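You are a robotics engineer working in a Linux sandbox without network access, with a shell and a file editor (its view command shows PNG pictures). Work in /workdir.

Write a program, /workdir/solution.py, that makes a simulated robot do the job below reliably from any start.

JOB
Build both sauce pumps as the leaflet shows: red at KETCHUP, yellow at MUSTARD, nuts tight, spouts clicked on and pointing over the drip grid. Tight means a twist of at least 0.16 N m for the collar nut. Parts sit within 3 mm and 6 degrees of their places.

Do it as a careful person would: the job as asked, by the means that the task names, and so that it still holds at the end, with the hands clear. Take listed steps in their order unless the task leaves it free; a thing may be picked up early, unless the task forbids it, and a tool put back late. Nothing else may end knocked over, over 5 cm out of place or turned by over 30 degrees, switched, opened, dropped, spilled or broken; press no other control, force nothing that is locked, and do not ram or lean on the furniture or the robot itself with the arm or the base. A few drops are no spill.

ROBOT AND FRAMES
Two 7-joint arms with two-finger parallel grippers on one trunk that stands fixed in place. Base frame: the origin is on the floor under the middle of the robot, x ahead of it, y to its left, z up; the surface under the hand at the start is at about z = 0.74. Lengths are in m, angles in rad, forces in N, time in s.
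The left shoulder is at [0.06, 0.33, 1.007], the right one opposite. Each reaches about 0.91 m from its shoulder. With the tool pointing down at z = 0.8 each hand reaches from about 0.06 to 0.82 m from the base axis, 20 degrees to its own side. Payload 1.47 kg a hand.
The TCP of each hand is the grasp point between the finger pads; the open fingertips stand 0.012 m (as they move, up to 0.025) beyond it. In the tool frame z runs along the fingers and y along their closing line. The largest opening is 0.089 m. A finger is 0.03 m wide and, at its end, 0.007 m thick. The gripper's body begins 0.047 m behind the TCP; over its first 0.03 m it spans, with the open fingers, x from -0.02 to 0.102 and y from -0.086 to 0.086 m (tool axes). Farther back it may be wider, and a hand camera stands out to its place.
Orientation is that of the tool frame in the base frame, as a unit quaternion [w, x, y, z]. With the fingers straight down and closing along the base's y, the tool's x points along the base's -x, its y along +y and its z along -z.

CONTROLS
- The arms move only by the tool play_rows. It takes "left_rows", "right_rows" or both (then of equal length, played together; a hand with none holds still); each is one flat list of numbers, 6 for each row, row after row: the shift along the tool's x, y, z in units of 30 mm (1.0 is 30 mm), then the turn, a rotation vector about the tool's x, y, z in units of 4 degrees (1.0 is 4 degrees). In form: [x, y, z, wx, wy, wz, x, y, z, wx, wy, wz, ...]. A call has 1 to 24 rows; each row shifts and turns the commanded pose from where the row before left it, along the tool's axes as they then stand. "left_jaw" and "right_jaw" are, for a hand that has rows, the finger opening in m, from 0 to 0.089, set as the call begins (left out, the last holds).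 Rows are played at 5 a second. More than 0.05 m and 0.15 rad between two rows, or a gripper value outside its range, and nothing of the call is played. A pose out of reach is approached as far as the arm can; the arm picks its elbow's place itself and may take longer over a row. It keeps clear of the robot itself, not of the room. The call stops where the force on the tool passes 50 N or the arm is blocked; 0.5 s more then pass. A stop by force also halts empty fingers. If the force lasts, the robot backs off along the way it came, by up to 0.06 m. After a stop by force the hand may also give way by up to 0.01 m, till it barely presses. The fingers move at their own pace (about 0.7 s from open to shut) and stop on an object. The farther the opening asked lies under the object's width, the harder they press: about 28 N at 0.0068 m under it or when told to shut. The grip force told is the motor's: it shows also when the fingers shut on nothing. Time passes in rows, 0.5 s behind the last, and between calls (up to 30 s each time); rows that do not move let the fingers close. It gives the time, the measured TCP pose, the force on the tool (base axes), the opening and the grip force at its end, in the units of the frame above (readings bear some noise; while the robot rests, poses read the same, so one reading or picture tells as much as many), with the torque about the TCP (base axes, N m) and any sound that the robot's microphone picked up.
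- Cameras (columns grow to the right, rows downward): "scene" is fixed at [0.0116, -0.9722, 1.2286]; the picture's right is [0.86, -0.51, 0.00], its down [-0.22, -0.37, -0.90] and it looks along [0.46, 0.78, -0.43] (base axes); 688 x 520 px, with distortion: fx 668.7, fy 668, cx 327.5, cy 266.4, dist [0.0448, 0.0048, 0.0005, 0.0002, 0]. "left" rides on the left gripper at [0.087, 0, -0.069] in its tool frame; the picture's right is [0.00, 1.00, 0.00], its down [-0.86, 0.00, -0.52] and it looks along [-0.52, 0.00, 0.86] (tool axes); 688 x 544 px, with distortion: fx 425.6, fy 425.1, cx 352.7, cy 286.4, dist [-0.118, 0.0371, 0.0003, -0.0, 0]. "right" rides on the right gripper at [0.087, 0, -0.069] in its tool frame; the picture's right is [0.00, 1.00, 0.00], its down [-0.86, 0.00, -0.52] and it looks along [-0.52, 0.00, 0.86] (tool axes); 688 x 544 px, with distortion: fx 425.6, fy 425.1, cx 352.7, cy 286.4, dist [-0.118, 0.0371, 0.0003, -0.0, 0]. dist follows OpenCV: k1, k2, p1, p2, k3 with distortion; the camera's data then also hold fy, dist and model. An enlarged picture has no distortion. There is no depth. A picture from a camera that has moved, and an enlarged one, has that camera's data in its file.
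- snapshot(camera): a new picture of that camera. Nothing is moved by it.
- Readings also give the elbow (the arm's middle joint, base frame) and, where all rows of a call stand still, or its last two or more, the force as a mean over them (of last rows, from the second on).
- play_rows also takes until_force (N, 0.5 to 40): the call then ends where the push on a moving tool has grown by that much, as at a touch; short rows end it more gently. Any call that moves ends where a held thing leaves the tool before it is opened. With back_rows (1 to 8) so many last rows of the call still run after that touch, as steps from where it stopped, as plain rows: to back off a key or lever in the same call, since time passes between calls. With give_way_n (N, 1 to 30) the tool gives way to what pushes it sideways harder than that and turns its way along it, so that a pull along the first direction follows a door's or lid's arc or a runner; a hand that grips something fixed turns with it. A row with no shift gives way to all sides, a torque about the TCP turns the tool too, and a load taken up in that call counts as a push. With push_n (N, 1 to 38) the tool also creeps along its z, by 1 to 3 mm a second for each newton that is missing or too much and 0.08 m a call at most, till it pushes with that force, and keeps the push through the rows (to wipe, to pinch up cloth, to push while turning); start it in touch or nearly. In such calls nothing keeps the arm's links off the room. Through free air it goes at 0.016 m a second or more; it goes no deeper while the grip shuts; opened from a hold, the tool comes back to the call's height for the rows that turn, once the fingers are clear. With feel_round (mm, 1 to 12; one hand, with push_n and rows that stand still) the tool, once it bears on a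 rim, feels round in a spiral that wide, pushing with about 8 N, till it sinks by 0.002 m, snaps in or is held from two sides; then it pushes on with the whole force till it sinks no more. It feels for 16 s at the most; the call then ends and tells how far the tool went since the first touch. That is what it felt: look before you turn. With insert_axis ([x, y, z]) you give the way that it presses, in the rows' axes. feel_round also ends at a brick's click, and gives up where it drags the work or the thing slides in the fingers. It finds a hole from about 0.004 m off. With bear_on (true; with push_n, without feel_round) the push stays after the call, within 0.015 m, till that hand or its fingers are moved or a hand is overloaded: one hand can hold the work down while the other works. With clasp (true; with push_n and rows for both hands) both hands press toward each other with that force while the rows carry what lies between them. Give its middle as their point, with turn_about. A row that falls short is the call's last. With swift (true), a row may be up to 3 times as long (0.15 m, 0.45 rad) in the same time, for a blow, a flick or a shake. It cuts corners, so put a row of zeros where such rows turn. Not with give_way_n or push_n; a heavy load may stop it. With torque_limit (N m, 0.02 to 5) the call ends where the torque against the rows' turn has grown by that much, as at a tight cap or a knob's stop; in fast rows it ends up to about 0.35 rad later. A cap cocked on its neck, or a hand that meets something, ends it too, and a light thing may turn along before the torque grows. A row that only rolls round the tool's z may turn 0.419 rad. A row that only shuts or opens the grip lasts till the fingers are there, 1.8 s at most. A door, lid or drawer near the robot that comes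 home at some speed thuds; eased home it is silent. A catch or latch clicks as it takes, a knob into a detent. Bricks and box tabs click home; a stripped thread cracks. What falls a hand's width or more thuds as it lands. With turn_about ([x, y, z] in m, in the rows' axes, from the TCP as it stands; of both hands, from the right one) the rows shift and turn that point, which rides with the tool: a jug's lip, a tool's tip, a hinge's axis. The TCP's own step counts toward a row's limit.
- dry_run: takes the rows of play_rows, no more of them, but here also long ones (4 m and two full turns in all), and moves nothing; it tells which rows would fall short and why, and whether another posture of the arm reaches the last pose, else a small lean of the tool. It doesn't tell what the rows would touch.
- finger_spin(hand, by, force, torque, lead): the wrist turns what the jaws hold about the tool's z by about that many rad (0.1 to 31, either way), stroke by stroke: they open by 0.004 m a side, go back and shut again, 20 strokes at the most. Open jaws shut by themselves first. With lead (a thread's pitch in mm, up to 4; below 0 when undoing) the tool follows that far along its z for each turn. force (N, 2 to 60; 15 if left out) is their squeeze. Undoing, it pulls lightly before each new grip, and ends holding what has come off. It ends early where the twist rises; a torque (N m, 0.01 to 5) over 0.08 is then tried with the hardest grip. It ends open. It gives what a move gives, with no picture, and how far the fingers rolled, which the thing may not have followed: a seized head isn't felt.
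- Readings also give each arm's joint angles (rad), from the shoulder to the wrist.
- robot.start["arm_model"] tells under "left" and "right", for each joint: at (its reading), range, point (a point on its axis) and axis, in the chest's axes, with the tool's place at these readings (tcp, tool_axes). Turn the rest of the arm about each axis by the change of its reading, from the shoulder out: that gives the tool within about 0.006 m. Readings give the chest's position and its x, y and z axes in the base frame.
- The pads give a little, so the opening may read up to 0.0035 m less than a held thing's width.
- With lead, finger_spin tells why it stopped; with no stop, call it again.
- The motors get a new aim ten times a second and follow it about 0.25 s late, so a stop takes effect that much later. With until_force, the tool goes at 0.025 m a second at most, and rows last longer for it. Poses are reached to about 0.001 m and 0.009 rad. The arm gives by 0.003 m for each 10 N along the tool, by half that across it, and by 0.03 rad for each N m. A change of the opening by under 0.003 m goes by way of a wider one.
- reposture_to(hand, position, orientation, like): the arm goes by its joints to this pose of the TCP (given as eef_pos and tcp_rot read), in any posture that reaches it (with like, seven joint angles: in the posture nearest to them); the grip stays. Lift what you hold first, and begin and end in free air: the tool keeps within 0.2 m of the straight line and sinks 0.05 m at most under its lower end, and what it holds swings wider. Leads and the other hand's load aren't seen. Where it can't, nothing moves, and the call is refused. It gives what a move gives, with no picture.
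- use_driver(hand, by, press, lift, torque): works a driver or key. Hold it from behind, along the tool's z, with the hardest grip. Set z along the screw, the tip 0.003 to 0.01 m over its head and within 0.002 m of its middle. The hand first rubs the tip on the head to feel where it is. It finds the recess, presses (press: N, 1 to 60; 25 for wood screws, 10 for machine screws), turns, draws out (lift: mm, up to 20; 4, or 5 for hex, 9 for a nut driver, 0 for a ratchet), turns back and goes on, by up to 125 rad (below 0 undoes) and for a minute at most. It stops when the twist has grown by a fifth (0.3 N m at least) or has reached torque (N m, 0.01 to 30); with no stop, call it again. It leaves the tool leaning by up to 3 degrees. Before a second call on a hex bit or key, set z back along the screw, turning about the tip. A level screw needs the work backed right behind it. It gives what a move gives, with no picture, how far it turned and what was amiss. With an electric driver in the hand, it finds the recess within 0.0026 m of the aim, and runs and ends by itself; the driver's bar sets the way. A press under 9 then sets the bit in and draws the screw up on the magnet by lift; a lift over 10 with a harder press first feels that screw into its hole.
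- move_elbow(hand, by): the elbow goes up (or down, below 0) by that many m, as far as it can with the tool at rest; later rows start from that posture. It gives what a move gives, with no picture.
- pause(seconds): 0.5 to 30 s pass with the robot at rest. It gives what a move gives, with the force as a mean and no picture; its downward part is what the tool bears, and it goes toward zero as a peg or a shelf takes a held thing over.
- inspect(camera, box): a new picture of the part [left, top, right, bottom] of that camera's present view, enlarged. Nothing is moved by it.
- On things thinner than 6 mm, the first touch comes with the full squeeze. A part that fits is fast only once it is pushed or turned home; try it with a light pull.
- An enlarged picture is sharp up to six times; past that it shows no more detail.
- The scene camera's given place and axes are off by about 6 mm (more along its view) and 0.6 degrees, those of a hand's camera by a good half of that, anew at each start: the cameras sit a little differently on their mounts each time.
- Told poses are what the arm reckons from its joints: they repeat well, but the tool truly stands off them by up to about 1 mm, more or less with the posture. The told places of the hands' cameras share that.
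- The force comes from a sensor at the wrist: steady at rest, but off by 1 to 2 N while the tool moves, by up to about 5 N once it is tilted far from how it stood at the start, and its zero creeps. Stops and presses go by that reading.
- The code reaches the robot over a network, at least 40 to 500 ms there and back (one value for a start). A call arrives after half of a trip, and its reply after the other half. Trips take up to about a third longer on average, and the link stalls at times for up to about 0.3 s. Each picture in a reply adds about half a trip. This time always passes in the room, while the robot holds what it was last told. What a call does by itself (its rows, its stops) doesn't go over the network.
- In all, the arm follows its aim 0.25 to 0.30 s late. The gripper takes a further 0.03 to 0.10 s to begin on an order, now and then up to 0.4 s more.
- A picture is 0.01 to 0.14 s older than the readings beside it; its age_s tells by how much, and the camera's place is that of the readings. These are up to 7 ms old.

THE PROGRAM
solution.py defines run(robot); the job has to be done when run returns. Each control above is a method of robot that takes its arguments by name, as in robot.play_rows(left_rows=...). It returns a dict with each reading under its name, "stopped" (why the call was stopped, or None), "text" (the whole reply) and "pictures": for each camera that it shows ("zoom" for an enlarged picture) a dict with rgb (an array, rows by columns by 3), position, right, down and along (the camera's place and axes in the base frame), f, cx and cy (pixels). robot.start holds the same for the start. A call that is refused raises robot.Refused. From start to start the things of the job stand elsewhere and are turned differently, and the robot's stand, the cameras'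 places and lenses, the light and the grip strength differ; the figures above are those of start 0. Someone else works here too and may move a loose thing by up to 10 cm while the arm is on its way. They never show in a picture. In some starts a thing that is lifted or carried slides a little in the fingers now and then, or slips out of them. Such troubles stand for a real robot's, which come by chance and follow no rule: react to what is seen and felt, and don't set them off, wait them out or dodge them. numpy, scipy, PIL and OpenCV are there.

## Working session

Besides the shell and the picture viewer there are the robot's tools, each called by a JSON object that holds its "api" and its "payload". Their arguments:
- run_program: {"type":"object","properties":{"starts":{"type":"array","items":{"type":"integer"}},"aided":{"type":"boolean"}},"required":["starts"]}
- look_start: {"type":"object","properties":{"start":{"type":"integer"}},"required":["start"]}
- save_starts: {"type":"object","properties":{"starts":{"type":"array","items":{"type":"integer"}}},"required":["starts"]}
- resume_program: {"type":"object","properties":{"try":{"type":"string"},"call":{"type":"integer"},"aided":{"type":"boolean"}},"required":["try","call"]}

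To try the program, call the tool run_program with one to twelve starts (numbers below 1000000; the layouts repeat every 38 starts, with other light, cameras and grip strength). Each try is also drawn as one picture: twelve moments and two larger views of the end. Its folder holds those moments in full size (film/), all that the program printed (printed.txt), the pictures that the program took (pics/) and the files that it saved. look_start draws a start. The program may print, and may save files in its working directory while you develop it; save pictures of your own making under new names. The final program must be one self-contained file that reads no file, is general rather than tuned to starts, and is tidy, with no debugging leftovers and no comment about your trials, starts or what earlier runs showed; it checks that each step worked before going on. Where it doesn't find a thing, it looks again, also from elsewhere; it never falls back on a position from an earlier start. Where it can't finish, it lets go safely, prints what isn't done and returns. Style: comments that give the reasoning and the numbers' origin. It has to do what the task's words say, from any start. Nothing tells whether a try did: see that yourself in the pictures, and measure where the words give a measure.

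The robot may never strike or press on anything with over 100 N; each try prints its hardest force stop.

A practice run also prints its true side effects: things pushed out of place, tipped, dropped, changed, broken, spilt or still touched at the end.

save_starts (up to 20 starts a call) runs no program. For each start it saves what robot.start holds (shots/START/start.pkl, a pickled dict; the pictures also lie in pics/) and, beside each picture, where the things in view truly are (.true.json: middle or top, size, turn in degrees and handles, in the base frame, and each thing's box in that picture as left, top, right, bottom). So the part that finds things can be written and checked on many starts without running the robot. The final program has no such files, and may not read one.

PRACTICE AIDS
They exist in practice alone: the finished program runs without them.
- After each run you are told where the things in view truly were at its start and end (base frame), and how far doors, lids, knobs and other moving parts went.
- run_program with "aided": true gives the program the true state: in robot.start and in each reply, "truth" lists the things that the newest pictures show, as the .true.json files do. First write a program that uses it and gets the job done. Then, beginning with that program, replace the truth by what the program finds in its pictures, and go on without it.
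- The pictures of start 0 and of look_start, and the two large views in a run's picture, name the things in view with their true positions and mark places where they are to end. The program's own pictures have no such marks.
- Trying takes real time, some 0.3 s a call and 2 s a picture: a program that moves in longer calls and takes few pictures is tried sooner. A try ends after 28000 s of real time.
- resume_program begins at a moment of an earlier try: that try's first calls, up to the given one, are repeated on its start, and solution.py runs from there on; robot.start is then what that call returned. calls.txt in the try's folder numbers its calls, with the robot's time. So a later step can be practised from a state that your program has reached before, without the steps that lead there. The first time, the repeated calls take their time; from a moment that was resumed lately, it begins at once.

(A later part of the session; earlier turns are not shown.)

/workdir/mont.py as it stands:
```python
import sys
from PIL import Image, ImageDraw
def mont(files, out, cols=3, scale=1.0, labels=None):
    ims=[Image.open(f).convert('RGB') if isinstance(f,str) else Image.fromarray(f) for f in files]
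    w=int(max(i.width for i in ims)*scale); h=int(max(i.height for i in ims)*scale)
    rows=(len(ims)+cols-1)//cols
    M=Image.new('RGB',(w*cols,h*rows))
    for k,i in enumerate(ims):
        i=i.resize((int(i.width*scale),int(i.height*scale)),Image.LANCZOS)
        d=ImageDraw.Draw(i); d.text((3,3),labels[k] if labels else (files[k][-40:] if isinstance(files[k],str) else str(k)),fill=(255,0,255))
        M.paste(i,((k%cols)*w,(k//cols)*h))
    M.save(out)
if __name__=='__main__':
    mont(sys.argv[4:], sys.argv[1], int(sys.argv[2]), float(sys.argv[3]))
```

```bash
cd /workdir; cat src/h_work.py
```

```text
# ---------------------------------------------------------------- getting about and looking

class Worker:
    """Moves the hands over the bench, and keeps what is known of the bench up to date."""

    def __init__(self, robot):
        self.hands = [Hand(robot, 'right'), Hand(robot, 'left')]
        self.bench = Bench()
        self.planner = Planner(self.bench, self.hands)
        self.parked = []

    def park(self, hand):
        """High up at its own side, out of the other arm's way."""
        if hand not in self.parked:
            side = np.sign(hand.shoulder[1])
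            self.travel(hand, Pose([0.27, 0.58 * side, 1.13], aim(0.9 * side)))
            self.parked.append(hand)

    def go(self, hand, goal, jaw=None):
        """To a pose in free air, once the other hand is out of the way."""
        for other in self.hands:
            if other is not hand:
                self.park(other)
        self.parked = [other for other in self.parked if other is not hand]
        self.travel(hand, goal, jaw)

    def travel(self, hand, goal, jaw=None):
        """Straight if the way is short and clear; else up, over everything by the joints, and down."""
        room, way = self.planner.room(hand, max(hand.width, jaw or 0)), between(hand.pose, goal, 0.015)
        short = apart(hand.pose.p, goal.p) < 0.15 and abs(hand.roll(goal) - hand.roll(hand.pose)) < 0.7
        if not short or min(map(room, way)) < min(room(hand.pose), room(goal), 0.015) - 0.002:
            for z in np.arange(min(hand.pose.p[2], goal.p[2]), 1.3, 0.025):
                start, end = (hand.drawn_in(p.at_height(max(z, p.p[2]))) for p in (hand.pose, goal))
                first, last = hand.posture(start), hand.posture(end)
                first = hand.joints if first is None else first
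                if last is not None and all(room(hand.forward(first + s * (last - first))[0]) > 0.028
                                            for s in np.linspace(0, 1, 25)):
                    break
            else:
                raise Setback(f'the {hand.side} hand finds no clear way')
            if start.p[2] > hand.pose.p[2] + 0.002:
                hand.move(start)
            hand.swing(end)
        if np.linalg.norm(hand.pose.p - goal.p) > 0.003 or short or jaw:
            hand.move(goal, jaw)

    def overlook(self, hand, x, y, height):
        """A whole picture with the camera about that high over a point of the table."""
        room = self.planner.room(hand, hand.width)
        for z in np.arange(TABLE + height, 1.3, 0.04):
            eye = np.array([x, y, z])
            for tilt in (CAMERA_TILT, 0.35, 0.15):  # near the shoulder the wrist needs the room
                R = aim(hand.bearing(eye), tilt)
                pose = hand.drawn_in(Pose(eye - R @ CAMERA, R)).shifted(-0.001 * level(hand.bearing(eye)))
                if hand.reaches(pose) and room(pose) > 0.028:
                    self.go(hand, pose)
                    return [hand.look()]
        return []

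    def survey(self, hand, height=0.45, rows=3):
        """Overlapping pictures of the hand's half of the table.  From 0.45 m the fingers
        clear everything, the leaflet included, and every spot shows in two or more."""
        ys = (-0.62, -0.14) if hand.side == 'right' else (0.5, 0.06)
        xs, views = np.linspace(0.36, 0.76, rows), []
        for column, y in enumerate(np.linspace(*ys, rows)):
            for x in xs[::-1] if column % 2 else xs:
                views += self.overlook(hand, x, y, height)
        return views

    def calibrate(self, hand, views):
        """Look down on the nearest jar from four sides, by rolling the wrist."""
        for jar in sorted(sight_jars(views), key=lambda pose: apart(pose.p, hand.shoulder))[:2]:
            bearing, top, near = hand.bearing(jar.p), jar.p + SHAPES['jar'].height * UP, []
            for tilt in np.arange(0, 0.7, 0.05):
                lean = turn(tilt * np.cross(level(bearing), UP))
                poses = [Pose(top + 0.1 * lean @ UP, lean @ aim(bearing + k * np.pi / 4)) for k in (-3, -1, 1, 3)]
                if hand.stretch(poses[0]) < REACH - 0.008:
                    break
            above = poses[0].shifted(0.12 * UP - 0.06 * level(bearing))
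            self.go(hand, above)
            for pose in poses:
                hand.move(pose)
                near.append(hand.look())
            hand.move(Pose(above.p, hand.pose.R))
            around = np.concatenate([view.colours(jar @ SHAPES['jar'].visible(circle(52, 0), view.eye - jar.p)[:, :3])
                                     for view in near])
            jar = jar.at_height(TRAY_FLOOR if is_colour('teal', around).mean() > 0.45 else TABLE)
            far = [view for view in views if len(view.colours(top[None])) and apart(view.eye, top) < 0.3]
            mount, quality = calibrate(near, far, jar)
            log('calibrated', hand.side, jar, (mount * 1e3).round(2), round(quality, 2))  #DBG
            if quality > 0.8:
                hand.mount = mount
                for view in views:
                    view.remount(mount)
                return True
        return False

    def take_stock(self):
        """Survey the table with both hands, calibrate their cameras and find all things."""
        views = []
        for hand in self.hands:
            for _ in range(3):
                own = self.survey(hand)
                self.bench.things = list(filter(None, [find_leaflet(views + own)]))
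                if self.calibrate(hand, own):
                    break
            else:
                raise Setback(f'the {hand.side} camera could not be calibrated on a jar')
            views += own
        self.bench.things = list(filter(None, [find_leaflet(views)]))
        self.recognise(views, ['tray', *WANTED])
        return views

    def recognise(self, views, kinds):
        """Add the missing things of these kinds that the views show."""
        eyes = np.array([view.eye for view in views])
        corners = eyes.min(0) - 0.2, eyes.max(0) + 0.2
        coarse, fine = Plan(views, *corners, 0.0024), Plan(views, *corners, 0.0012)
        for kind in kinds:
            count = WANTED.get(kind, 2) - len(self.bench.all(kind))
            if count > 0:
                for thing in self.bench.detect(coarse if kind in ('tray', 'stand', 'grid', 'jar') else fine, kind, count):
                    log('found', thing, thing.pose, versus(thing))  #DBG

    def search(self, near=None):
        """Look for what is missing: round where it was last, then everywhere, then from lower."""
        if near is not None:
            hand = min(self.hands, key=lambda h: apart(h.shoulder, near) + 0.15 * (h in self.parked))
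            spots = near + 0.1 * level(hand.bearing(near) + np.array([1, 3, 5, 7]) * np.pi / 4)
            self.recognise(sum((self.overlook(hand, x, y, 0.3) for x, y, _ in spots), []), WANTED)
        for height, rows in ((0.45, 3), (0.3, 4)):
            if LENIENT and near is not None: break  #DBG
            if self.bench.missing():
                self.recognise(sum((self.survey(hand, height, rows) for hand in self.hands), []), WANTED)

    def vantage(self, hand, R, focus, shape, pose):
        """A pose, with the axes R if it can be, from which most of a shape shows, from near by."""
        room, options = self.planner.room(hand, hand.width), []
        screens = finger_solids(hand.width)
        if hand.thing:
            screens += [Solid(hand.hold @ s.pose, s.half + 0.002, s.is_round) for s in hand.thing.shape.solids]
        whole = sum(map(len, shape.edges)) or 80
        for handicap, axes in ((0.0, R), (0.25, aim(hand.bearing(focus), 0.4))):
            for ahead, _, distance in lattice([0.0, 0.02, 0.045], [0], [0.07, 0.1, 0.13, 0.17, 0.22]):
                tool = Pose(focus - axes @ [ahead, 0, distance], axes)
                if hand.reaches(tool) and room(tool) > 0.015:
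                    lens = hand.lens_at(tool)
                    points = shape.outline(pose, lens.eye)[:, :3]
                    pixels = lens.project(points)
                    shown = ((pixels > 15) & (pixels < np.array(lens.rgb.shape[1::-1]) - 15)).all(1)
                    for screen in screens:
                        shown &= ~screen.hides(tool.inverse() @ points, CAMERA)
                    options.append((shown.sum() / whole - 1.5 * distance - handicap, tool))
        if not options:
            raise Setback(f'the {hand.side} hand has no room to look')
        return max(options, key=lambda option: option[0])[1]

    def measure(self, hand, thing, R, focus=None, leeway=None):
        """Look at a thing from close by and update its pose.  Tells whether it was there."""
        focus = thing.pose @ (thing.shape.height * UP) if focus is None else focus
        shape = self.bench.as_seen(thing, focus)
        self.go(hand, self.vantage(hand, R, focus, shape, thing.pose))
        outline = shape.outline(thing.pose, hand.lens_at(hand.pose).eye)[:, :3]
        view = hand.look((outline[:, None] + lattice([-0.01, 0.01], [-0.01, 0.01], [0])).reshape(-1, 3))
        if hand.thing:
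            view.cover(hand.thing.shape.solids, hand.pose @ hand.hold, 0.004)
        pose = thing.pose
        # Round parts are searched finely throughout: their rims lie close enough to be mixed up.
        for half, step in ((0.0075, 0.0015), (0.0016, 0.0004)) if thing.kind in PERIOD else ((0.0075, 0.0003),):
            yaws = spread(half / 0.08, step / 0.08) if thing.kind in PERIOD else [0.0]
            shifts = lattice(spread(half, step), spread(half, step), [0])
            pose = scan([view], shape, [pose.turned(yaw * UP, focus) for yaw in yaws], shifts, step)
        leeway = leeway or [0.01, 0.01, 0, 0, 0, 0.1 * (thing.kind in PERIOD)]
        pose, (share,) = fit([view], shape, pose, leeway, Pose(focus))
        colour = colour_of([view], shape, pose, 0.3)
        log(f'  measure {thing} c{view.number} share {share:.2f} {colour}', pose, 'moved', ((pose.p - thing.pose.p) * 1e3).round(1), versus(thing, pose)); note(kind=thing.kind, pose=pose, before=thing.pose, what='measure', share=share)  #DBG
        if LENIENT and (off := truth_off(thing, thing.pose)) is not None and np.linalg.norm(off[:2]) < 0.008 and abs(off[2]) < 0.003 and (share < 0.45 or not colour or np.linalg.norm(truth_off(thing, pose)[:2]) > 0.0028):  #DBG
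            log('  LENIENT', off * 1e3); thing.pose = thing.pose.shifted(off * [1, 1, 0] + [-0.0004, 0.0008, 0]); return True  #DBG
        if share < 0.45 or not colour or thing.colour not in (None, colour):
            return False
        thing.pose = pose
        return True

    def find_held(self, hand, shape):
        """A picture of the held part, the pose in which a shape fits it there, and how well.
        On the pads the part can slide and pitch, but hardly move otherwise."""
        before, kind = hand.pose @ hand.hold, hand.thing.kind
        view = hand.look(np.concatenate([before @ solid.corners(0.008) for solid in hand.thing.shape.solids]))
        pivot, pose = hand.pose @ Pose((fingertip(hand.width) - 0.005) * UP), before
        for half, step in ((0.01, 0.001), (0.0012, 0.0003)):
            pitches = [0.0] if kind == 'ball' else spread(half * 20, step * 20)
            shifts = lattice(spread(half, step), [0], spread(half, step)) @ pivot.R.T
            pose = scan([view], shape, [pose.turned(a * pivot.R[:, 1], pivot.p) for a in pitches], shifts, step)
        leeway = [0.005, 0.0005, 0.005] + ([0, 0, 0] if kind == 'ball' else [0.01, 0.05, 0.02 * (kind in PERIOD)])
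        kept, slid = (fit([view], shape, start, leeway, pivot) for start in (before, pose))
        pose, (share,) = slid if slid[1] > kept[1] + 0.1 else kept
        change = hand.pose.inverse() @ pose @ hand.hold.inverse()  #DBG
        log(f'  held {hand.thing} c{view.number} share {kept[1][0]:.2f}/{slid[1][0]:.2f} foot', (((hand.pose.inverse() @ pose).p - hand.hold.p) * 1e3).round(1), 'grip', ((change @ (hand.pose.inverse() @ pivot.p) - hand.pose.inverse() @ pivot.p) * 1e3).round(1), 'turn', np.degrees(rotvec(change.R)).round(1), 'fit', versus(hand.thing, pose), 'dead', versus(hand.thing, hand.pose @ hand.hold)); note(kind=hand.thing.kind, pose=pose, before=hand.pose @ hand.hold, what='ref' if shape is hand.thing.shape else 'gauge', share=share)  #DBG
        return view, pose, share

    def memorise(self, hand):
        """Note how the part looks in the fingers while its pose is still known."""
        view, pose, _ = self.find_held(hand, hand.thing.shape)
        hand.likeness = Likeness(view, hand.thing.shape, pose, hand.pose @ hand.hold)

    def gauge(self, hand):
        """Follow a slide in the fingers.  Under 1.5 mm the picture is no surer than the grip."""
        if len(hand.likeness.rows) > 20:
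            _, pose, share = self.find_held(hand, hand.likeness)
            hold, corners = hand.pose.inverse() @ pose, hand.thing.shape.corners
            if share > 0.45 and np.abs(hold @ corners - hand.hold @ corners).max() > 0.0015:
                hand.hold = hold
```

```bash
cd /workdir; cat src/i_job.py; cat dev/mk.sh dev/sub.py
```

```text
# ---------------------------------------------------------------- the job

# The leaflet's steps in their order.  on: what the part is centred on.  Then the height of its
# foot over the table where it can first touch, where the fingers let go, and where it rests.
# Ball and spring are let go at the cylinder's mouth, which is narrower than a finger.
Step = namedtuple('Step', 'on entry release rest')
STEPS = {
    'grid': Step('stand', 66, 8, 8),
    'jar': Step('stand', 66, 8, 8),
    'lid': Step('jar', 108, 101, 101),
    'cylinder': Step('lid', 123, 31, 31),
    'ball': Step('cylinder', 143, 143.5, 35),
    'spring': Step('cylinder', 143, 110.5, 36.5),
    'plunger': Step('cylinder', 143, 92, 92),
    'nut': Step('plunger', 192, 143.5, 135),
    'ring': Step('plunger', 192, 148.5, 148.5),
    'spout': Step('plunger', 192, 180, 180),
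}
NUT_HOME = TABLE + 0.1295  # the nut's foot once it is screwed down
PATIENCE = 6               # setbacks at one step before it is given up
PATIENCE = 2  #DBG
TIGHT = 0.18               # N m; the task's 0.16 and the wrist sensor's noise


class Pump:
    def __init__(self, colour, x):
        self.colour, self.x = colour, x  # its well's place along the stand
        self.parts = {}


class Job(Worker):
    def __init__(self, robot):
        super().__init__(robot)
        self.pumps, self.done, self.last_seen = [], [], None

    @property
    def stand(self):
        return self.bench.all('stand')[0]

    def read_labels(self, views):
        """KETCHUP is printed on red and MUSTARD on yellow, on the wall in front of each well."""
        stand, votes = self.stand.pose, 0
        for look_again in (False, True):
            if look_again:
                front = stand @ [0, -0.2, 0]
                views = self.overlook(min(self.hands, key=lambda h: apart(h.shoulder, front)), *front[:2], 0.35)
            for side in (-1, 1):
                label = stand @ (lattice(side * WELL_X + spread(36, 4), [-31], [37, 46, 55]) * MM)
                for view in self.bench.views_of(views, label.mean(0) - 0.004 * stand.R[:, 1]):
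                    rgb = view.colours(label)
                    votes += side * (is_colour('red', rgb).sum() - is_colour('yellow', rgb).sum())
            log('labels', votes)  #DBG
            if abs(votes) > 30:
                self.pumps = [Pump('red', np.sign(votes) * WELL_X), Pump('yellow', -np.sign(votes) * WELL_X)]
                return
        raise Setback('the labels on the stand could not be read')

    def seat(self, kind, pump, height):
        """A part's pose at that height over its seat: on what it goes into, as last measured."""
        stand, base = self.stand.pose, pump.parts.get(STEPS[kind].on)
        point = stand @ (np.array([0, RECESS_Y, 0] if kind == 'grid' else [pump.x, WELL_Y, 0]) * MM)
        R = stand.R @ turn(-np.pi / 2 * UP) if kind == 'spout' else stand.R
        return Pose(base.pose @ (base.shape.height * UP) if base else point, R).at_height(TABLE + height * MM)

    def goal(self, kind, pump):
        step = STEPS[kind]
        return Place(self.seat(kind, pump, step.release), (step.entry - step.release + 10) * MM)

    def loose(self, kind, colour=None):
        return [t for t in self.bench.all(kind) if not t.pump and t.colour in (None, colour or t.colour)]

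    # Taking and setting down.

    def pick(self, thing, route):
        hand, grip = route.hand, GRIPS[thing.kind]
        if not self.measure(hand, thing, (thing.pose @ spun(route.first_spin) @ route.grasp).R):
            self.forget(thing)
            raise Setback(f'the {thing} is not where it was seen')
        pose = thing.pose @ spun(route.first_spin) @ route.grasp
        above = pose.shifted((thing.shape.height - grip.tips[0] * MM + 0.01) * UP)
        self.go(hand, above, route.opening)
        hand.settle(above)
        if hand.lower(pose.p[2]):
            hand.move(above)
            raise Setback(f'the fingers met something at the {thing}')
        hand.settle(pose)
        hand.set_jaw(0.0)
        if abs(hand.width - grip.width * MM) > 0.003:
            hand.set_jaw(route.opening)
            hand.move(above)
            raise Setback(f'the fingers did not close on the {thing}')
        # The fingers centre the part along their closing line; along the pads it stays put.
        hand.hold = hand.pose.inverse() @ thing.pose @ spun(route.first_spin)
        hand.hold.p[1] = route.grasp.inverse().p[1]
        hand.thing = thing
        self.bench.things.remove(thing)
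        self.memorise(hand)
        hand.move(hand.pose.shifted(0.035 * UP))  # clear of the trays' rims and holders

    def let_go(self, hand, opening):
        thing, hand.thing = hand.thing, None
        thing.pose = hand.pose @ hand.hold
        self.bench.things.append(thing)
        hand.set_jaw(opening)
        hand.move(hand.pose.shifted((thing.shape.height - GRIPS[thing.kind].tips[0] * MM + 0.012) * UP))

    def forget(self, thing):
        self.bench.things.remove(thing)
        self.last_seen = thing.pose.p

    def set_down(self, hand, pose, opening):
        """Stand the held part at a free place."""
        thing = hand.thing
        self.go(hand, pose.shifted(0.035 * UP) @ hand.hold.inverse())
        self.gauge(hand)
        goal = pose @ hand.hold.inverse()
        hand.move(goal.shifted(0.02 * UP))
        hand.lower(goal.p[2] - 0.0015, 3.0)
        self.let_go(hand, opening)
        thing.pose = pose

    def foresee(self, kind):
        """A planner for the table as it will be once that step is done."""
        kinds = list(STEPS)[:list(STEPS).index(kind) + 1]
        built = [Thing(k, self.seat(k, pump, STEPS[k].rest)) for k in kinds for pump in self.pumps]
        return Planner(Bench([t for t in self.bench.things if t.kind not in kinds] + built), self.hands)

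    def hemmed_in(self, steps):
        """A part to move now, because the growing pumps will make it, or one behind it, hard to reach."""
        for kind in steps:
            later = self.foresee(kind)
            for thing in self.loose(kind):
                then = later.route(thing, Place(thing.pose), None)
                if not then or then.cost > 2.5:
                    now = self.planner.route(thing, Place(thing.pose), None)
                    if now and (not then or now.cost < then.cost - 1):
                        return thing
                    if not then and (other := self.planner.blocker(thing)):
                        return other

    def relay(self, thing, pump):
        """Move a part to where a hand can take it in a way that suits its seat."""
        pump = next((p for p in self.pumps if p.colour == thing.colour), pump)
        plan = self.planner.relay(thing, self.goal(thing.kind, pump), self.foresee(thing.kind))
        if not plan:
            raise Setback(f'no hand can move the {thing}')
        _, spot, route = plan
        log(f'RELAY {thing}', thing.pose, '->', spot.pose, route.hand.side, route.grasp, round(plan[0], 2))  #DBG
        self.pick(thing, route)
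        self.set_down(route.hand, spot.pose @ spun(route.last_spin), route.opening)

    # Building.

    def insert(self, pump, route):
        """Lower the held part onto its seat, feeling round for the way in if it catches."""
        hand, kind = route.hand, route.hand.thing.kind
        step, spin = STEPS[kind], spun(route.last_spin)
        base = pump.parts.get(step.on, self.stand)
        for _ in range(3):
            seat = self.seat(kind, pump, step.entry) @ spin
            if not self.measure(hand, base, (seat @ route.grasp).R, seat.p if kind != 'grid' else seat.at_height(0.755).p):
                raise Setback(f'the {base} is not where it was seen')
            self.gauge(hand)
            goal = self.goal(kind, pump)
            home = goal.pose @ spin @ hand.hold.inverse()
            above = home.shifted(goal.rise * UP)
            self.go(hand, above)
            hand.settle(above)
            log('  above', hand.pose @ hand.hold, versus(hand.thing, hand.pose @ hand.hold))  #DBG
            if self.press_home(hand, home.p[2]):
                return
            hand.move(above)
        raise Setback(f'the {hand.thing} does not go in')

    def press_home(self, hand, z):
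        kind = hand.thing.kind
        beyond = {'ball': 0.0, 'spring': 0.0, 'nut': 0.008, 'spout': 0.006}.get(kind, 0.0015)
        for _ in range(3):
            hand.lower(z - beyond)
            if hand.pose.p[2] > z + 0.002 or (kind == 'spout' and 'snap' not in hand.text):
                hand.follow([], still=2, push_n=6, feel_round=3, insert_axis=(hand.pose.R.T @ -UP).tolist())
            log(f'  depth left {(hand.pose.p[2] - z) * 1e3:.1f}')  #DBG
            if hand.pose.p[2] < z + 0.002:
                return True
        return False

    def check_seat(self, hand, thing, pump):
        """Whether a picture shows the part where it belongs."""
        seat = self.seat(thing.kind, pump, STEPS[thing.kind].rest)
        if thing.kind in ('ball', 'spring'):
            thing.pose = seat
            mouth = self.seat(thing.kind, pump, 143).p
            R = aim(hand.bearing(mouth), CAMERA_TILT)
            self.go(hand, Pose(mouth + 0.17 * UP - R @ CAMERA, R))
            view = hand.look(mouth + lattice([-0.02, 0.02], [-0.02, 0.02], [0]))
            log(f'  bore c{view.number}', versus(thing)); note(kind=thing.kind, pose=seat, what='bore')  #DBG
            return True
        thing.pose = Pose(thing.pose.p, turn(thing.pose.yaw * UP)).at_height(seat.p[2])
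        seen = self.measure(hand, thing, hand.pose.R)
        log('  seat', seen, ((thing.pose.p - seat.p) * 1e3).round(1), round(np.degrees(wrap(thing.pose.yaw - seat.yaw)), 1))  #DBG
        return seen

    def choose(self, kind, pump):
        """The loose part that is the handiest for this pump, and its route if there is a direct one."""
        others = [p for p in self.pumps if p is not pump and kind not in p.parts and kind != 'grid']
        options = []
        for thing in self.loose(kind, pump.colour):
            route = self.planner.route(thing, Place(thing.pose), self.goal(kind, pump), GRIPS[kind].lean)
            cost = route.cost if route else 5.0
            for other in others if not thing.colour else ():  # mind what that leaves for the other pump
                rival = self.planner.route(thing, Place(thing.pose), self.goal(kind, other), GRIPS[kind].lean)
                cost -= rival.cost if rival else 5.0
            options.append((cost, thing, route))
        if not options:
            raise Setback(f'no {kind} was found')
        return min(options, key=lambda option: option[0])[1:]

    def fit_part(self, kind, pump):
        if kind in ('jar', 'cylinder', 'plunger') and not any(kind in p.parts for p in self.pumps):  # these add height
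            while thing := self.hemmed_in(list(STEPS)[list(STEPS).index(kind) + 1:]):
                self.relay(thing, pump)
        thing, route = self.choose(kind, pump)
        if not route:
            reachable = self.planner.route(thing, Place(thing.pose), None)
            return self.relay(thing if reachable else self.planner.blocker(thing) or thing, pump)
        log(f'ROUTE {thing}', thing.pose, route.hand.side, route.grasp, f'cost {route.cost:.2f} opening {route.opening}')  #DBG
        self.pick(thing, route)
        self.insert(pump, route)
        self.let_go(route.hand, route.opening)
        if not self.check_seat(route.hand, thing, pump):
            self.forget(thing)
            raise Setback(f'the {thing} is not on its seat')
        thing.pump, pump.parts[kind] = pump, thing

    # The collar nut.  The cylinder is not keyed to the lid and turns along unless it is pressed
    # down, and the nut slides in a grip from 20 N on.  So the fingertips turn it from on top.

    def strokes(self, nut):
        """A hand, and the longest clockwise run of poses in which its fingertips stand on the nut."""
        top = nut.pose @ (nut.shape.height * UP)
        for tilt in (0.0, 0.1, 0.2, 0.3, 0.45):
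            for hand in sorted(self.hands, key=lambda h: apart(h.shoulder, top)):
                room, runs = self.planner.room(hand, 0.029, nut, nut.pose), [[]]
                for heading in hand.bearing(top) + np.arange(1.7, -1.7, -0.14):
                    R = aim(heading, tilt)
                    pose = Pose(top - R @ [-0.015 * (tilt > 0), 0, fingertip(0.029)], R)
                    if hand.reaches(pose.shifted(0.01 * UP)) and room(pose) > 0.005:
                        runs[-1].append(pose)
                    else:
                        runs.append([])
                if max(map(len, runs)) > 10:
                    return hand, max(runs, key=len)
        raise Setback('no hand has room to turn the nut')

    def twist(self, hand, start, angles, pushes):
        """One stroke under a push.  Gives the nut's height at its end and the twist then felt."""
        hand.settle(start)
        idle_force, idle_moment = hand.force, hand.moment
        if not hand.lower(start.p[2] - 0.015, 3.0):
            raise Setback('the fingertips did not find the nut')
        for push in pushes:
            # A push bends the arm outward; give way by its 1.3 N/mm so as not to shove the stand.
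            sideways_force = (hand.force - idle_force) * [1, 1, 0]
            hand.follow([hand.pose.shifted(np.clip(sideways_force / 1300, -0.004, 0.004))], still=2, push_n=push)
        tips = np.array([-0.015 * (hand.pose.R[2, 0] > 0.05), 0, fingertip(hand.width)])
        axis = hand.pose @ tips
        hand.follow([hand.pose.turned(-a * UP, axis) for a in angles], still=0, push_n=pushes[-1])
        axis = hand.pose @ tips
        felt = (hand.moment - idle_moment + np.cross(hand.pose.p - axis, hand.force - idle_force))[2]
        for _ in range(2):  # the first move only takes the load off
            hand.move(hand.pose.at_height(start.p[2]).shifted(np.clip((hand.force - idle_force) * [0, 0, 0.0002], 0, 0.01)))
        log(f'  stroke foot {axis[2] - 0.019:.4f} twist {felt:.3f}', axis, [(t['name'][-3:], t['centre'], t['yaw']) for t in TRUTH if apart(np.array(t['centre']), axis) < 0.02 and t['name'][-3:] in ('nut', 'der', 'lid')])  #DBG
        return axis[2] - SHAPES['nut'].height, felt

    def tighten(self, pump):
        nut = pump.parts['nut']
        hand, poses = self.strokes(nut)
        start, foot, sweep = poses[0], nut.pose.p[2], 0.14 * (len(poses) - 1)
        log('NUT', hand.side, start, sweep)  #DBG
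        self.go(hand, start.shifted(0.055 * UP), 0.029)  # over the plunger's rod
        hand.move(start.shifted(0.012 * UP))
        axis, pressed = nut.pose.p, 0
        for _ in range(int(45 / sweep)):  # it is down after three turns; allow for seven
            hover = start.shifted((foot - nut.pose.p[2] + 0.005) * UP)
            back = (hover.yaw - hand.pose.yaw + 0.5) % (2 * np.pi) - 0.5
            hand.follow([hover.turned(-a * UP, axis) for a in np.linspace(back, 0, int(abs(back) / 0.13) + 2)])
            down = foot < NUT_HOME + 0.0007
            if down:
                foot, felt = self.twist(hand, hover, np.arange(1, 25) * 0.04, (12, 24, 36, 36))
                pressed += felt > TIGHT
            else:
                foot, felt = self.twist(hand, hover, np.arange(1, len(poses)) * 0.14, (12, 12))
            if pressed == 2:
                break
        hand.move(hand.pose.shifted(0.055 * UP))
        nut.pose = nut.pose.at_height(foot)
        if pressed < 2:
            raise Setback('the nut does not come tight')
        nut.pose = nut.pose.at_height(NUT_HOME)
        self.measure(hand, nut, hand.pose.R)
        log('  off the well', ((nut.pose.p - self.seat('jar', pump, 0).p) * 1e3).round(1))  #DBG
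        pump.parts['tight nut'] = nut

    # Going on after a setback.

    def empty_hands(self):
        for hand in self.hands:
            if hand.thing and hand.width < 0.5 * GRIPS[hand.thing.kind].width * MM:
                hand.thing, self.last_seen = None, hand.pose.p
                hand.move(hand.pose.shifted(0.03 * UP))
            if hand.thing:
                opening = GRIPS[hand.thing.kind].openings[-1] * MM
                hand.thing.pose = hand.pose @ hand.hold
                for spot in self.planner.spots(hand.thing, hand.pose.p):
                    spin = self.planner.best_spin(hand, hand.thing, spot, hand.hold.inverse(), opening)[1]
                    if spin is not None:
                        self.set_down(hand, spot.pose @ spun(spin), opening)
                        break

    def recover(self):
        self.empty_hands()
        if self.last_seen is not None:
            near, self.last_seen = self.last_seen, None
            self.search(near)

    def achieve(self, name, pump, action, *arguments):
        """Repeat an action until the pump has that part.  A round may only clear the way."""
        log(f'STEP {name} {pump.colour} c{CALLS[0]} cpu {time.process_time():.0f} wall {time.time() - T0:.0f}'); checkpoint(self)  #DBG
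        setbacks = 0
        for _ in range(15):
            if name in pump.parts or setbacks == PATIENCE:
                break
            try:
                self.recover()
                action(*arguments)
            except Setback as setback:
                log('SETBACK', setback)  #DBG
                print(f'{name} of the {pump.colour} pump: {setback}')
                setbacks += 1
        if name not in pump.parts:
            raise Setback(f'gave up on the {name} of the {pump.colour} pump')

    def build(self):
        if not self.pumps:
            views = self.take_stock()
            if self.bench.missing():
                self.search()
            if not self.bench.all('stand'):
                raise Setback('the stand was not found')
            self.read_labels(views)
        for kind in STEPS:
            for pump in self.pumps[:1] if kind == 'grid' else self.pumps:
                self.achieve(kind, pump, self.fit_part, kind, pump)
                if kind == 'nut':
                    self.achieve('tight nut', pump, self.tighten, pump)


def checkpoint(job):  #DBG
    plain = lambda t: dict(kind=t.kind, p=t.pose.p, R=t.pose.R, colour=t.colour, pump=t.pump and t.pump.colour, solids=[(s.pose.p, s.pose.R, s.half, s.is_round) for s in t.shape.solids] if t.kind in ('tray', 'leaflet') else None)  #DBG
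    pickle.dump(dict(calls=CALLS[0], things=[plain(t) for t in job.bench.things], pumps=[(p.colour, p.x, list(p.parts)) for p in job.pumps], mounts=[h.mount for h in job.hands], parked=[h.side for h in job.parked]), open(f'state{CALLS[0]}.pkl', 'wb'))  #DBG
def restore(job, S):  #DBG
    CALLS[0] = S['calls']; job.pumps = [Pump(c, x) for c, x, _ in S['pumps']]; job.parked = [h for h in job.hands if h.side in S['parked']]  #DBG
    for h, m in zip(job.hands, S['mounts']): h.mount = m  #DBG
    for d in S['things']:  #DBG
        t = Thing(d['kind'], Pose(d['p'], d['R']), d['colour'], d['solids'] and Shape([Solid(Pose(p, R), h, r) for p, R, h, r in d['solids']], [])); job.bench.things.append(t)  #DBG
        for p, (_, _, names) in zip(job.pumps, S['pumps']):  #DBG
            if d['pump'] == p.colour: t.pump = p; p.parts.update({n: t for n in names if n.split()[-1] == t.kind})  #DBG
RESUME = None  #DBG
def run(robot):
    if RESUME:  #DBG
        robot.start = pickle.load(open(RESUME.rsplit('/', 1)[0] + '/start.pkl', 'rb'))  #DBG
    pickle.dump(dict(robot.start), open('start.pkl', 'wb'))  #DBG
    job = Job(robot)
    if RESUME:  #DBG
        restore(job, pickle.load(open(RESUME, 'rb'))); r = job.hands[0].call('pause', seconds=0.5); job.hands[1].read(r)  #DBG
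    try:
        job.build()
        print('Both pumps are built.')
    except Setback as setback:
        print(f'Not done: {setback}.')
    except Exception: log(traceback.format_exc()); return  #DBG
    for hand in job.hands:
        job.park(hand)
    log('END', [list(p.parts) for p in job.pumps], f'cpu {time.process_time():.0f}')  #DBG
#!/bin/bash
# mk.sh [resume-state-path] | final
cd /workdir
if [ "$1" = final ]; then cat src/*.py | grep -v '#DBG$' > solution.py
else cat src/*.py > solution.py; [ -n "$1" ] && sed -i "s|^RESUME = None|RESUME = '/workdir/$1'|" solution.py; fi
python3 -m py_compile solution.py && wc -l solution.py
def sub(f,*pairs):
    f='/workdir/src/'+f; s=open(f).read()
    for a,b in pairs:
        assert a in s,(f,a)
        s=s.replace(a,b)
    open(f,'w').write(s)
def cut(f,a,b,new):
    f='/workdir/src/'+f; s=open(f).read(); i=s.index(a); j=s.index(b,i) if b else len(s)
    open(f,'w').write(s[:i]+new+s[j:])
```

```bash
cd /workdir; cat dev/off2.py; cat dev/t8.py; ls runs; nproc; free -g
```

```text
import glob, json, sys, os, re
sys.path.insert(0,'/workdir')
from mont import mont
os.chdir('/workdir')
for f in sorted(glob.glob('/workdir/src/*.py')): exec(compile(open(f).read(),f,'exec'))
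def log(*a): print(*a)
STARTS=[0,1,2,3,4,5,6,7,9,10,17,18]
M0={'right':np.array([0.739,-0.783,-5.96,3.4842,-5.8495,-3.3948])*1e-3,'left':np.array([-1.3492,0.9469,7.3325,1.8042,1.0737,0.5131])*1e-3}
def loadv(f,mount=None):
    d=pickle.load(open(f,'rb'))
    if 'picture' in d:
        d['picture']['rgb']=cv2.imdecode(d['picture']['rgb'],1)
        v=View(d['picture'],d['mount'] if mount is None else mount); p,R,w=d['tool']; v.note=d.get('note')
    else:
        pos,ax=d['told']
        v=View(dict(rgb=cv2.imdecode(d['rgb'],1),position=pos,right=ax[:,0],down=ax[:,1],along=ax[:,2],f=d['f'][0],fy=d['f'][1],cx=d['c'][0],cy=d['c'][1],dist=d['dist']),np.zeros(6) if mount is None else mount)
        p,R,w=d['tool']
    v.tool=Pose(p,R); v.width=w; v.cover(finger_solids(w),v.tool); v.name=os.path.basename(f); v.side='left' if 'left' in v.name else 'right'
    return v
def runviews(s,pat='',run='021'): return [loadv(f) for f in sorted(glob.glob(f'/workdir/runs/{run}_start{s}/v*.pkl')) if re.search(pat,os.path.basename(f))]
def runtruth(s,run='021'): return pickle.load(open(f'/workdir/runs/{run}_start{s}/truth.pkl','rb'))
def tfoot(t): return np.r_[t['centre'][:2], t['centre'][2]-t['size'][2]/2]
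def draw(v,items,k=1,img=None):
    img=cv2.resize(v.rgb,None,fx=k,fy=k,interpolation=cv2.INTER_CUBIC) if img is None else img
    for shape,pose in items:
        for u,w in v.project(shape.outline(pose,v.eye)[:,:3]):
            if abs(u)<2000 and abs(w)<2000: cv2.circle(img,(int(round(((u+.5)*k-.5)*8)),int(round(((w+.5)*k-.5)*8))),5,(255,0,255),-1,cv2.LINE_AA,3)
    return img
def residuals(v,shape,pose):
    eye=pose.inverse()@v.eye; out=[]
    for e in shape.edges[:6]+[s.flanks(eye) for s in shape.flanks]:
        e=shape.visible(e,eye)
        if len(e)<3: out.append('-'); continue
        E=np.c_[pose@e[:,:3],e[:,3:]@pose.R.T]
        found,n,hit,clear=find_edges(v,E,3); px=v.project(E[:,:3])
        rad=unit(e[:,:3]*[1,1,0])@pose.R.T
        g=((v.project(E[:,:3]+1e-3*rad)-px)*n).sum(1); miss=((found-px)*n).sum(1)
        m=hit&(np.abs(g)>0.5)
        out.append(f'{np.median(miss[m]/g[m]):+.2f}±{np.std(miss[m]/g[m]):.2f}({m.sum()}/{clear.sum()})' if m.sum()>2 else '-')
    return ' '.join(out)
def calviews(s,pat=''):
    M=pickle.load(open('/workdir/dev/mounts.pkl','rb')); vs=runviews(s,pat)
    for v in vs: v.remount(M[s,v.side])
    return vs
def rect(views,pose,hx,hy,z,res):
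    xs,ys=spread(hx,res),spread(hy,res)[::-1]
    G=pose@np.stack(list(np.meshgrid(xs,ys))+[np.full((len(ys),len(xs)),z)],-1); tot=0; W=1e-6
    for v in views:
        rgb,ok=v.sample(v.project(G)); w=(ok*np.exp(-(apart(G,v.eye)/0.2)**2))[...,None]; tot=tot+rgb*w; W=W+w
    return tot/W
def ruler(img,hx,hy,res,step=0.01):
    img=np.ascontiguousarray(np.clip(img,0,255).astype(np.uint8)); H,W=img.shape[:2]
    for x in spread(hx,step):
        u=int(round(W//2+x/res)); cv2.line(img,(u,0),(u,6),(255,0,255),1)
        if round(x/step)%2==0: cv2.putText(img,str(round(x*1e3)),(u-10,18),0,0.35,(255,0,255))
    for y in spread(hy,step):
        w=int(round(H//2-y/res)); cv2.line(img,(0,w),(6,w),(255,0,255),1)
        if round(y/step)%2==0: cv2.putText(img,str(round(y*1e3)),(8,w+4),0,0.35,(255,0,255))
    return img
def tune(make,par,cases,leeway=[.01,.01,0,0,0,.05],iters=4,span=3,prior=1.0):
    """cases: (views,pose). make(**par)->Shape. Joint GN on params with per-case planar pose."""
    names=list(par); x=np.array([par[n] for n in names],float); x0=x.copy(); poses=[c[1] for c in cases]
    def rows(S,eye): return np.concatenate(S.edges+[s.flanks(eye) for s in S.flanks])
    for it in range(iters):
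        S=make(**dict(zip(names,x))); Sd=[make(**dict(zip(names,x+1e-6*d))) for d in np.eye(len(x))]
        H=np.eye(len(x))/prior**2; g=(x0-x)/prior**2; Q=[]
        for i,(vs,_) in enumerate(cases):
            poses[i],q=fit(vs,S,poses[i],leeway); P=poses[i]; Q.append(np.sort(q)[-2:].mean())
            n=len(x); Hc=np.zeros((n+6,n+6)); gc=np.zeros(n+6); Hc[n:,n:]=np.diag(1/(np.array(leeway)+1e-7)**2)
            for v in vs:
                eye=P.inverse()@v.eye; e=rows(S,eye); vis=~np.any([s.hides(e[:,:3],eye) for s in S.solids],0)
                E=np.c_[P@e[:,:3],e[:,3:]@P.R.T][vis]; f,nn,hit,_=find_edges(v,E,span if it<2 else 2); px=v.project(E[:,:3]); miss=((f-px)*nn).sum(1)
                J=[]
                for s2 in Sd:
                    e2=rows(s2,eye); J.append(((v.project(P@e2[vis,:3])-px)*nn).sum(1)/1e-6 if len(e2)==len(e) else 0*miss)
                J+=[((v.project(E[:,:3]+1e-5*m)-px)*nn).sum(1)/1e-5 for m in list(np.eye(3))+[np.cross(a,E[:,:3]-P.p) for a in np.eye(3)]]
                J=np.stack(J,1); w=hit/(1+(miss/(1.0 if it<2 else .6))**2); Hc+=J.T@(J*w[:,None]); gc+=J.T@(w*miss)
            K=Hc[:n,n:]@np.linalg.inv(Hc[n:,n:]); H+=Hc[:n,:n]-K@Hc[n:,:n]; g+=gc[:n]-K@gc[n:]
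        x=x+np.linalg.solve(H,g)
    print(' '.join(f'{n}={a:.2f}±{s:.2f}' for n,a,s in zip(names,x,np.sqrt(np.diag(np.linalg.inv(H))))),'q',np.round(np.percentile(Q,[0,50,100]),2))
    return dict(zip(names,x)),poses
_SH={}
def rundir(run): return glob.glob(f'/workdir/runs/{run}*')[0] if not str(run).startswith('/') else run
def shots(run):
    d=rundir(run)
    if d not in _SH: _SH[d]={s['call']:s for s in pickle.load(open(d+'/shots.pkl','rb'))}
    return _SH[d]
def shot(run,call):
    d=rundir(run); s=shots(run)[call]; fs=sorted([f for f in glob.glob(f'{d}/pics/*.png') if not os.path.basename(f).startswith('000')],key=lambda f:int(os.path.basename(f).split('_')[0])); f=fs[list(shots(run)).index(call)-len(shots(run))]
    P=json.load(open(f[:-4]+'.json')); P['rgb']=cv2.imread(f)[...,::-1].copy()
    v=View(P,s['mount']); v.tool=Pose(*s['tool'][:2]); v.width=s['tool'][2]; v.cover(finger_solids(v.width),v.tool); v.s=s; v.side=s['side']; v.number=call
    return v
def loadstate(run,call):
    S=pickle.load(open(f'{rundir(run)}/state{call}.pkl','rb'))
    class R: start=pickle.load(open(f'{rundir(run)}/start.pkl','rb'))
    job=Job(R); restore(job,S); return job
exec(open('/workdir/dev/off2.py').read())
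import io
NAME={'stand':'stand','grid':'grid','jar':'jar','lid':'pump lid','plunger':'plunger','ring':'portion','cylinder':'cyl','spring':'spring','ball':'ball'}
ims=[]
for s in [int(a) for a in sys.argv[1:]]:
    buf=[]; log=lambda *a: buf.append(' '.join(str(x) for x in a))
    T=runtruth(s); vs=calviews(s,'survey'); t0=time.time()
    B=Bench(); lo,hi=(0.15,-0.85),(1.05,0.68)
    coarse,fine=Plan(vs,lo,hi,0.0024),Plan(vs,lo,hi,0.0012)
    L=find_leaflet(vs); B.things.append(L); t1=time.time()
    B.detect(coarse,'tray',2)
    err=[]
    for k,n in WANTED.items():
        got=B.detect(coarse if k in('stand','grid','jar') else fine,k,n)
        if len(got)<n: err.append(f'MISSING {k}')
        for g in got:
            if k in NAME:
                t=min([t for t in T if NAME[k] in t['name']],key=lambda t:apart(tfoot(t),g.pose.p)); e=apart(np.array(t['centre']),g.pose.p)*1e3
                if e>3 or (k=='stand' and abs(wrap(g.pose.yaw-np.radians(t['yaw'])))>.03): err.append(f'{k} {e:.0f} {g.pose}')
    print(s,f'{t1-t0:.0f}s {time.time()-t0:.0f}s',err,len(B.all('tray')),re.sub(' +',' ',' '.join(b for b in buf if re.search('tray|cyl|spring|ball',b))).replace('0.','.'))
    res=0.003
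    X,Y=np.meshgrid(np.arange(1.2,0.15,-res),np.arange(0.7,-0.85,-res),indexing='ij'); G=np.stack([X,Y,X*0+0.742],-1)
    best=np.full(X.shape,9.0); out=np.zeros(X.shape+(3,),np.uint8)
    for v in vs:
        img,ok=v.sample(v.project(G)); d=np.linalg.norm(G[...,:2]-v.eye[:2],axis=2); d[~ok|(d>0.5)]=10
        m=d<best; out[m]=img[m]; best[m]=d[m]
    d=sideways(G,B.columns()); out[(np.abs(d)<0.0014).any(-1)]=(255,0,255)
    cv2.imwrite(f'v/det{s}.png',out[...,::-1])
002_start0
003_start0
004_start0
005_start0
006_start0
006_start10
006_start17
007_start0
008_start0
008_start17
009_start0
010_start0
011_start0
012_start0
013_start0
014_start0
015_start0
016_start0
017_start0
018_start0
019_start0
020_start0
021_start0
021_start1
021_start10
021_start17
021_start18
021_start2
021_start3
021_start4
021_start5
021_start6
021_start7
021_start9
022_start0
022_start2
022_start9
023_start9
024_start1
024_start11
024_start13
024_start14
024_start17
024_start3
024_start5
024_start9
025_start9
026_start9
2
               total        used        free      shared  buff/cache   available
Mem:               3           0           3           0           0           3
Swap:              0           0           0
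```

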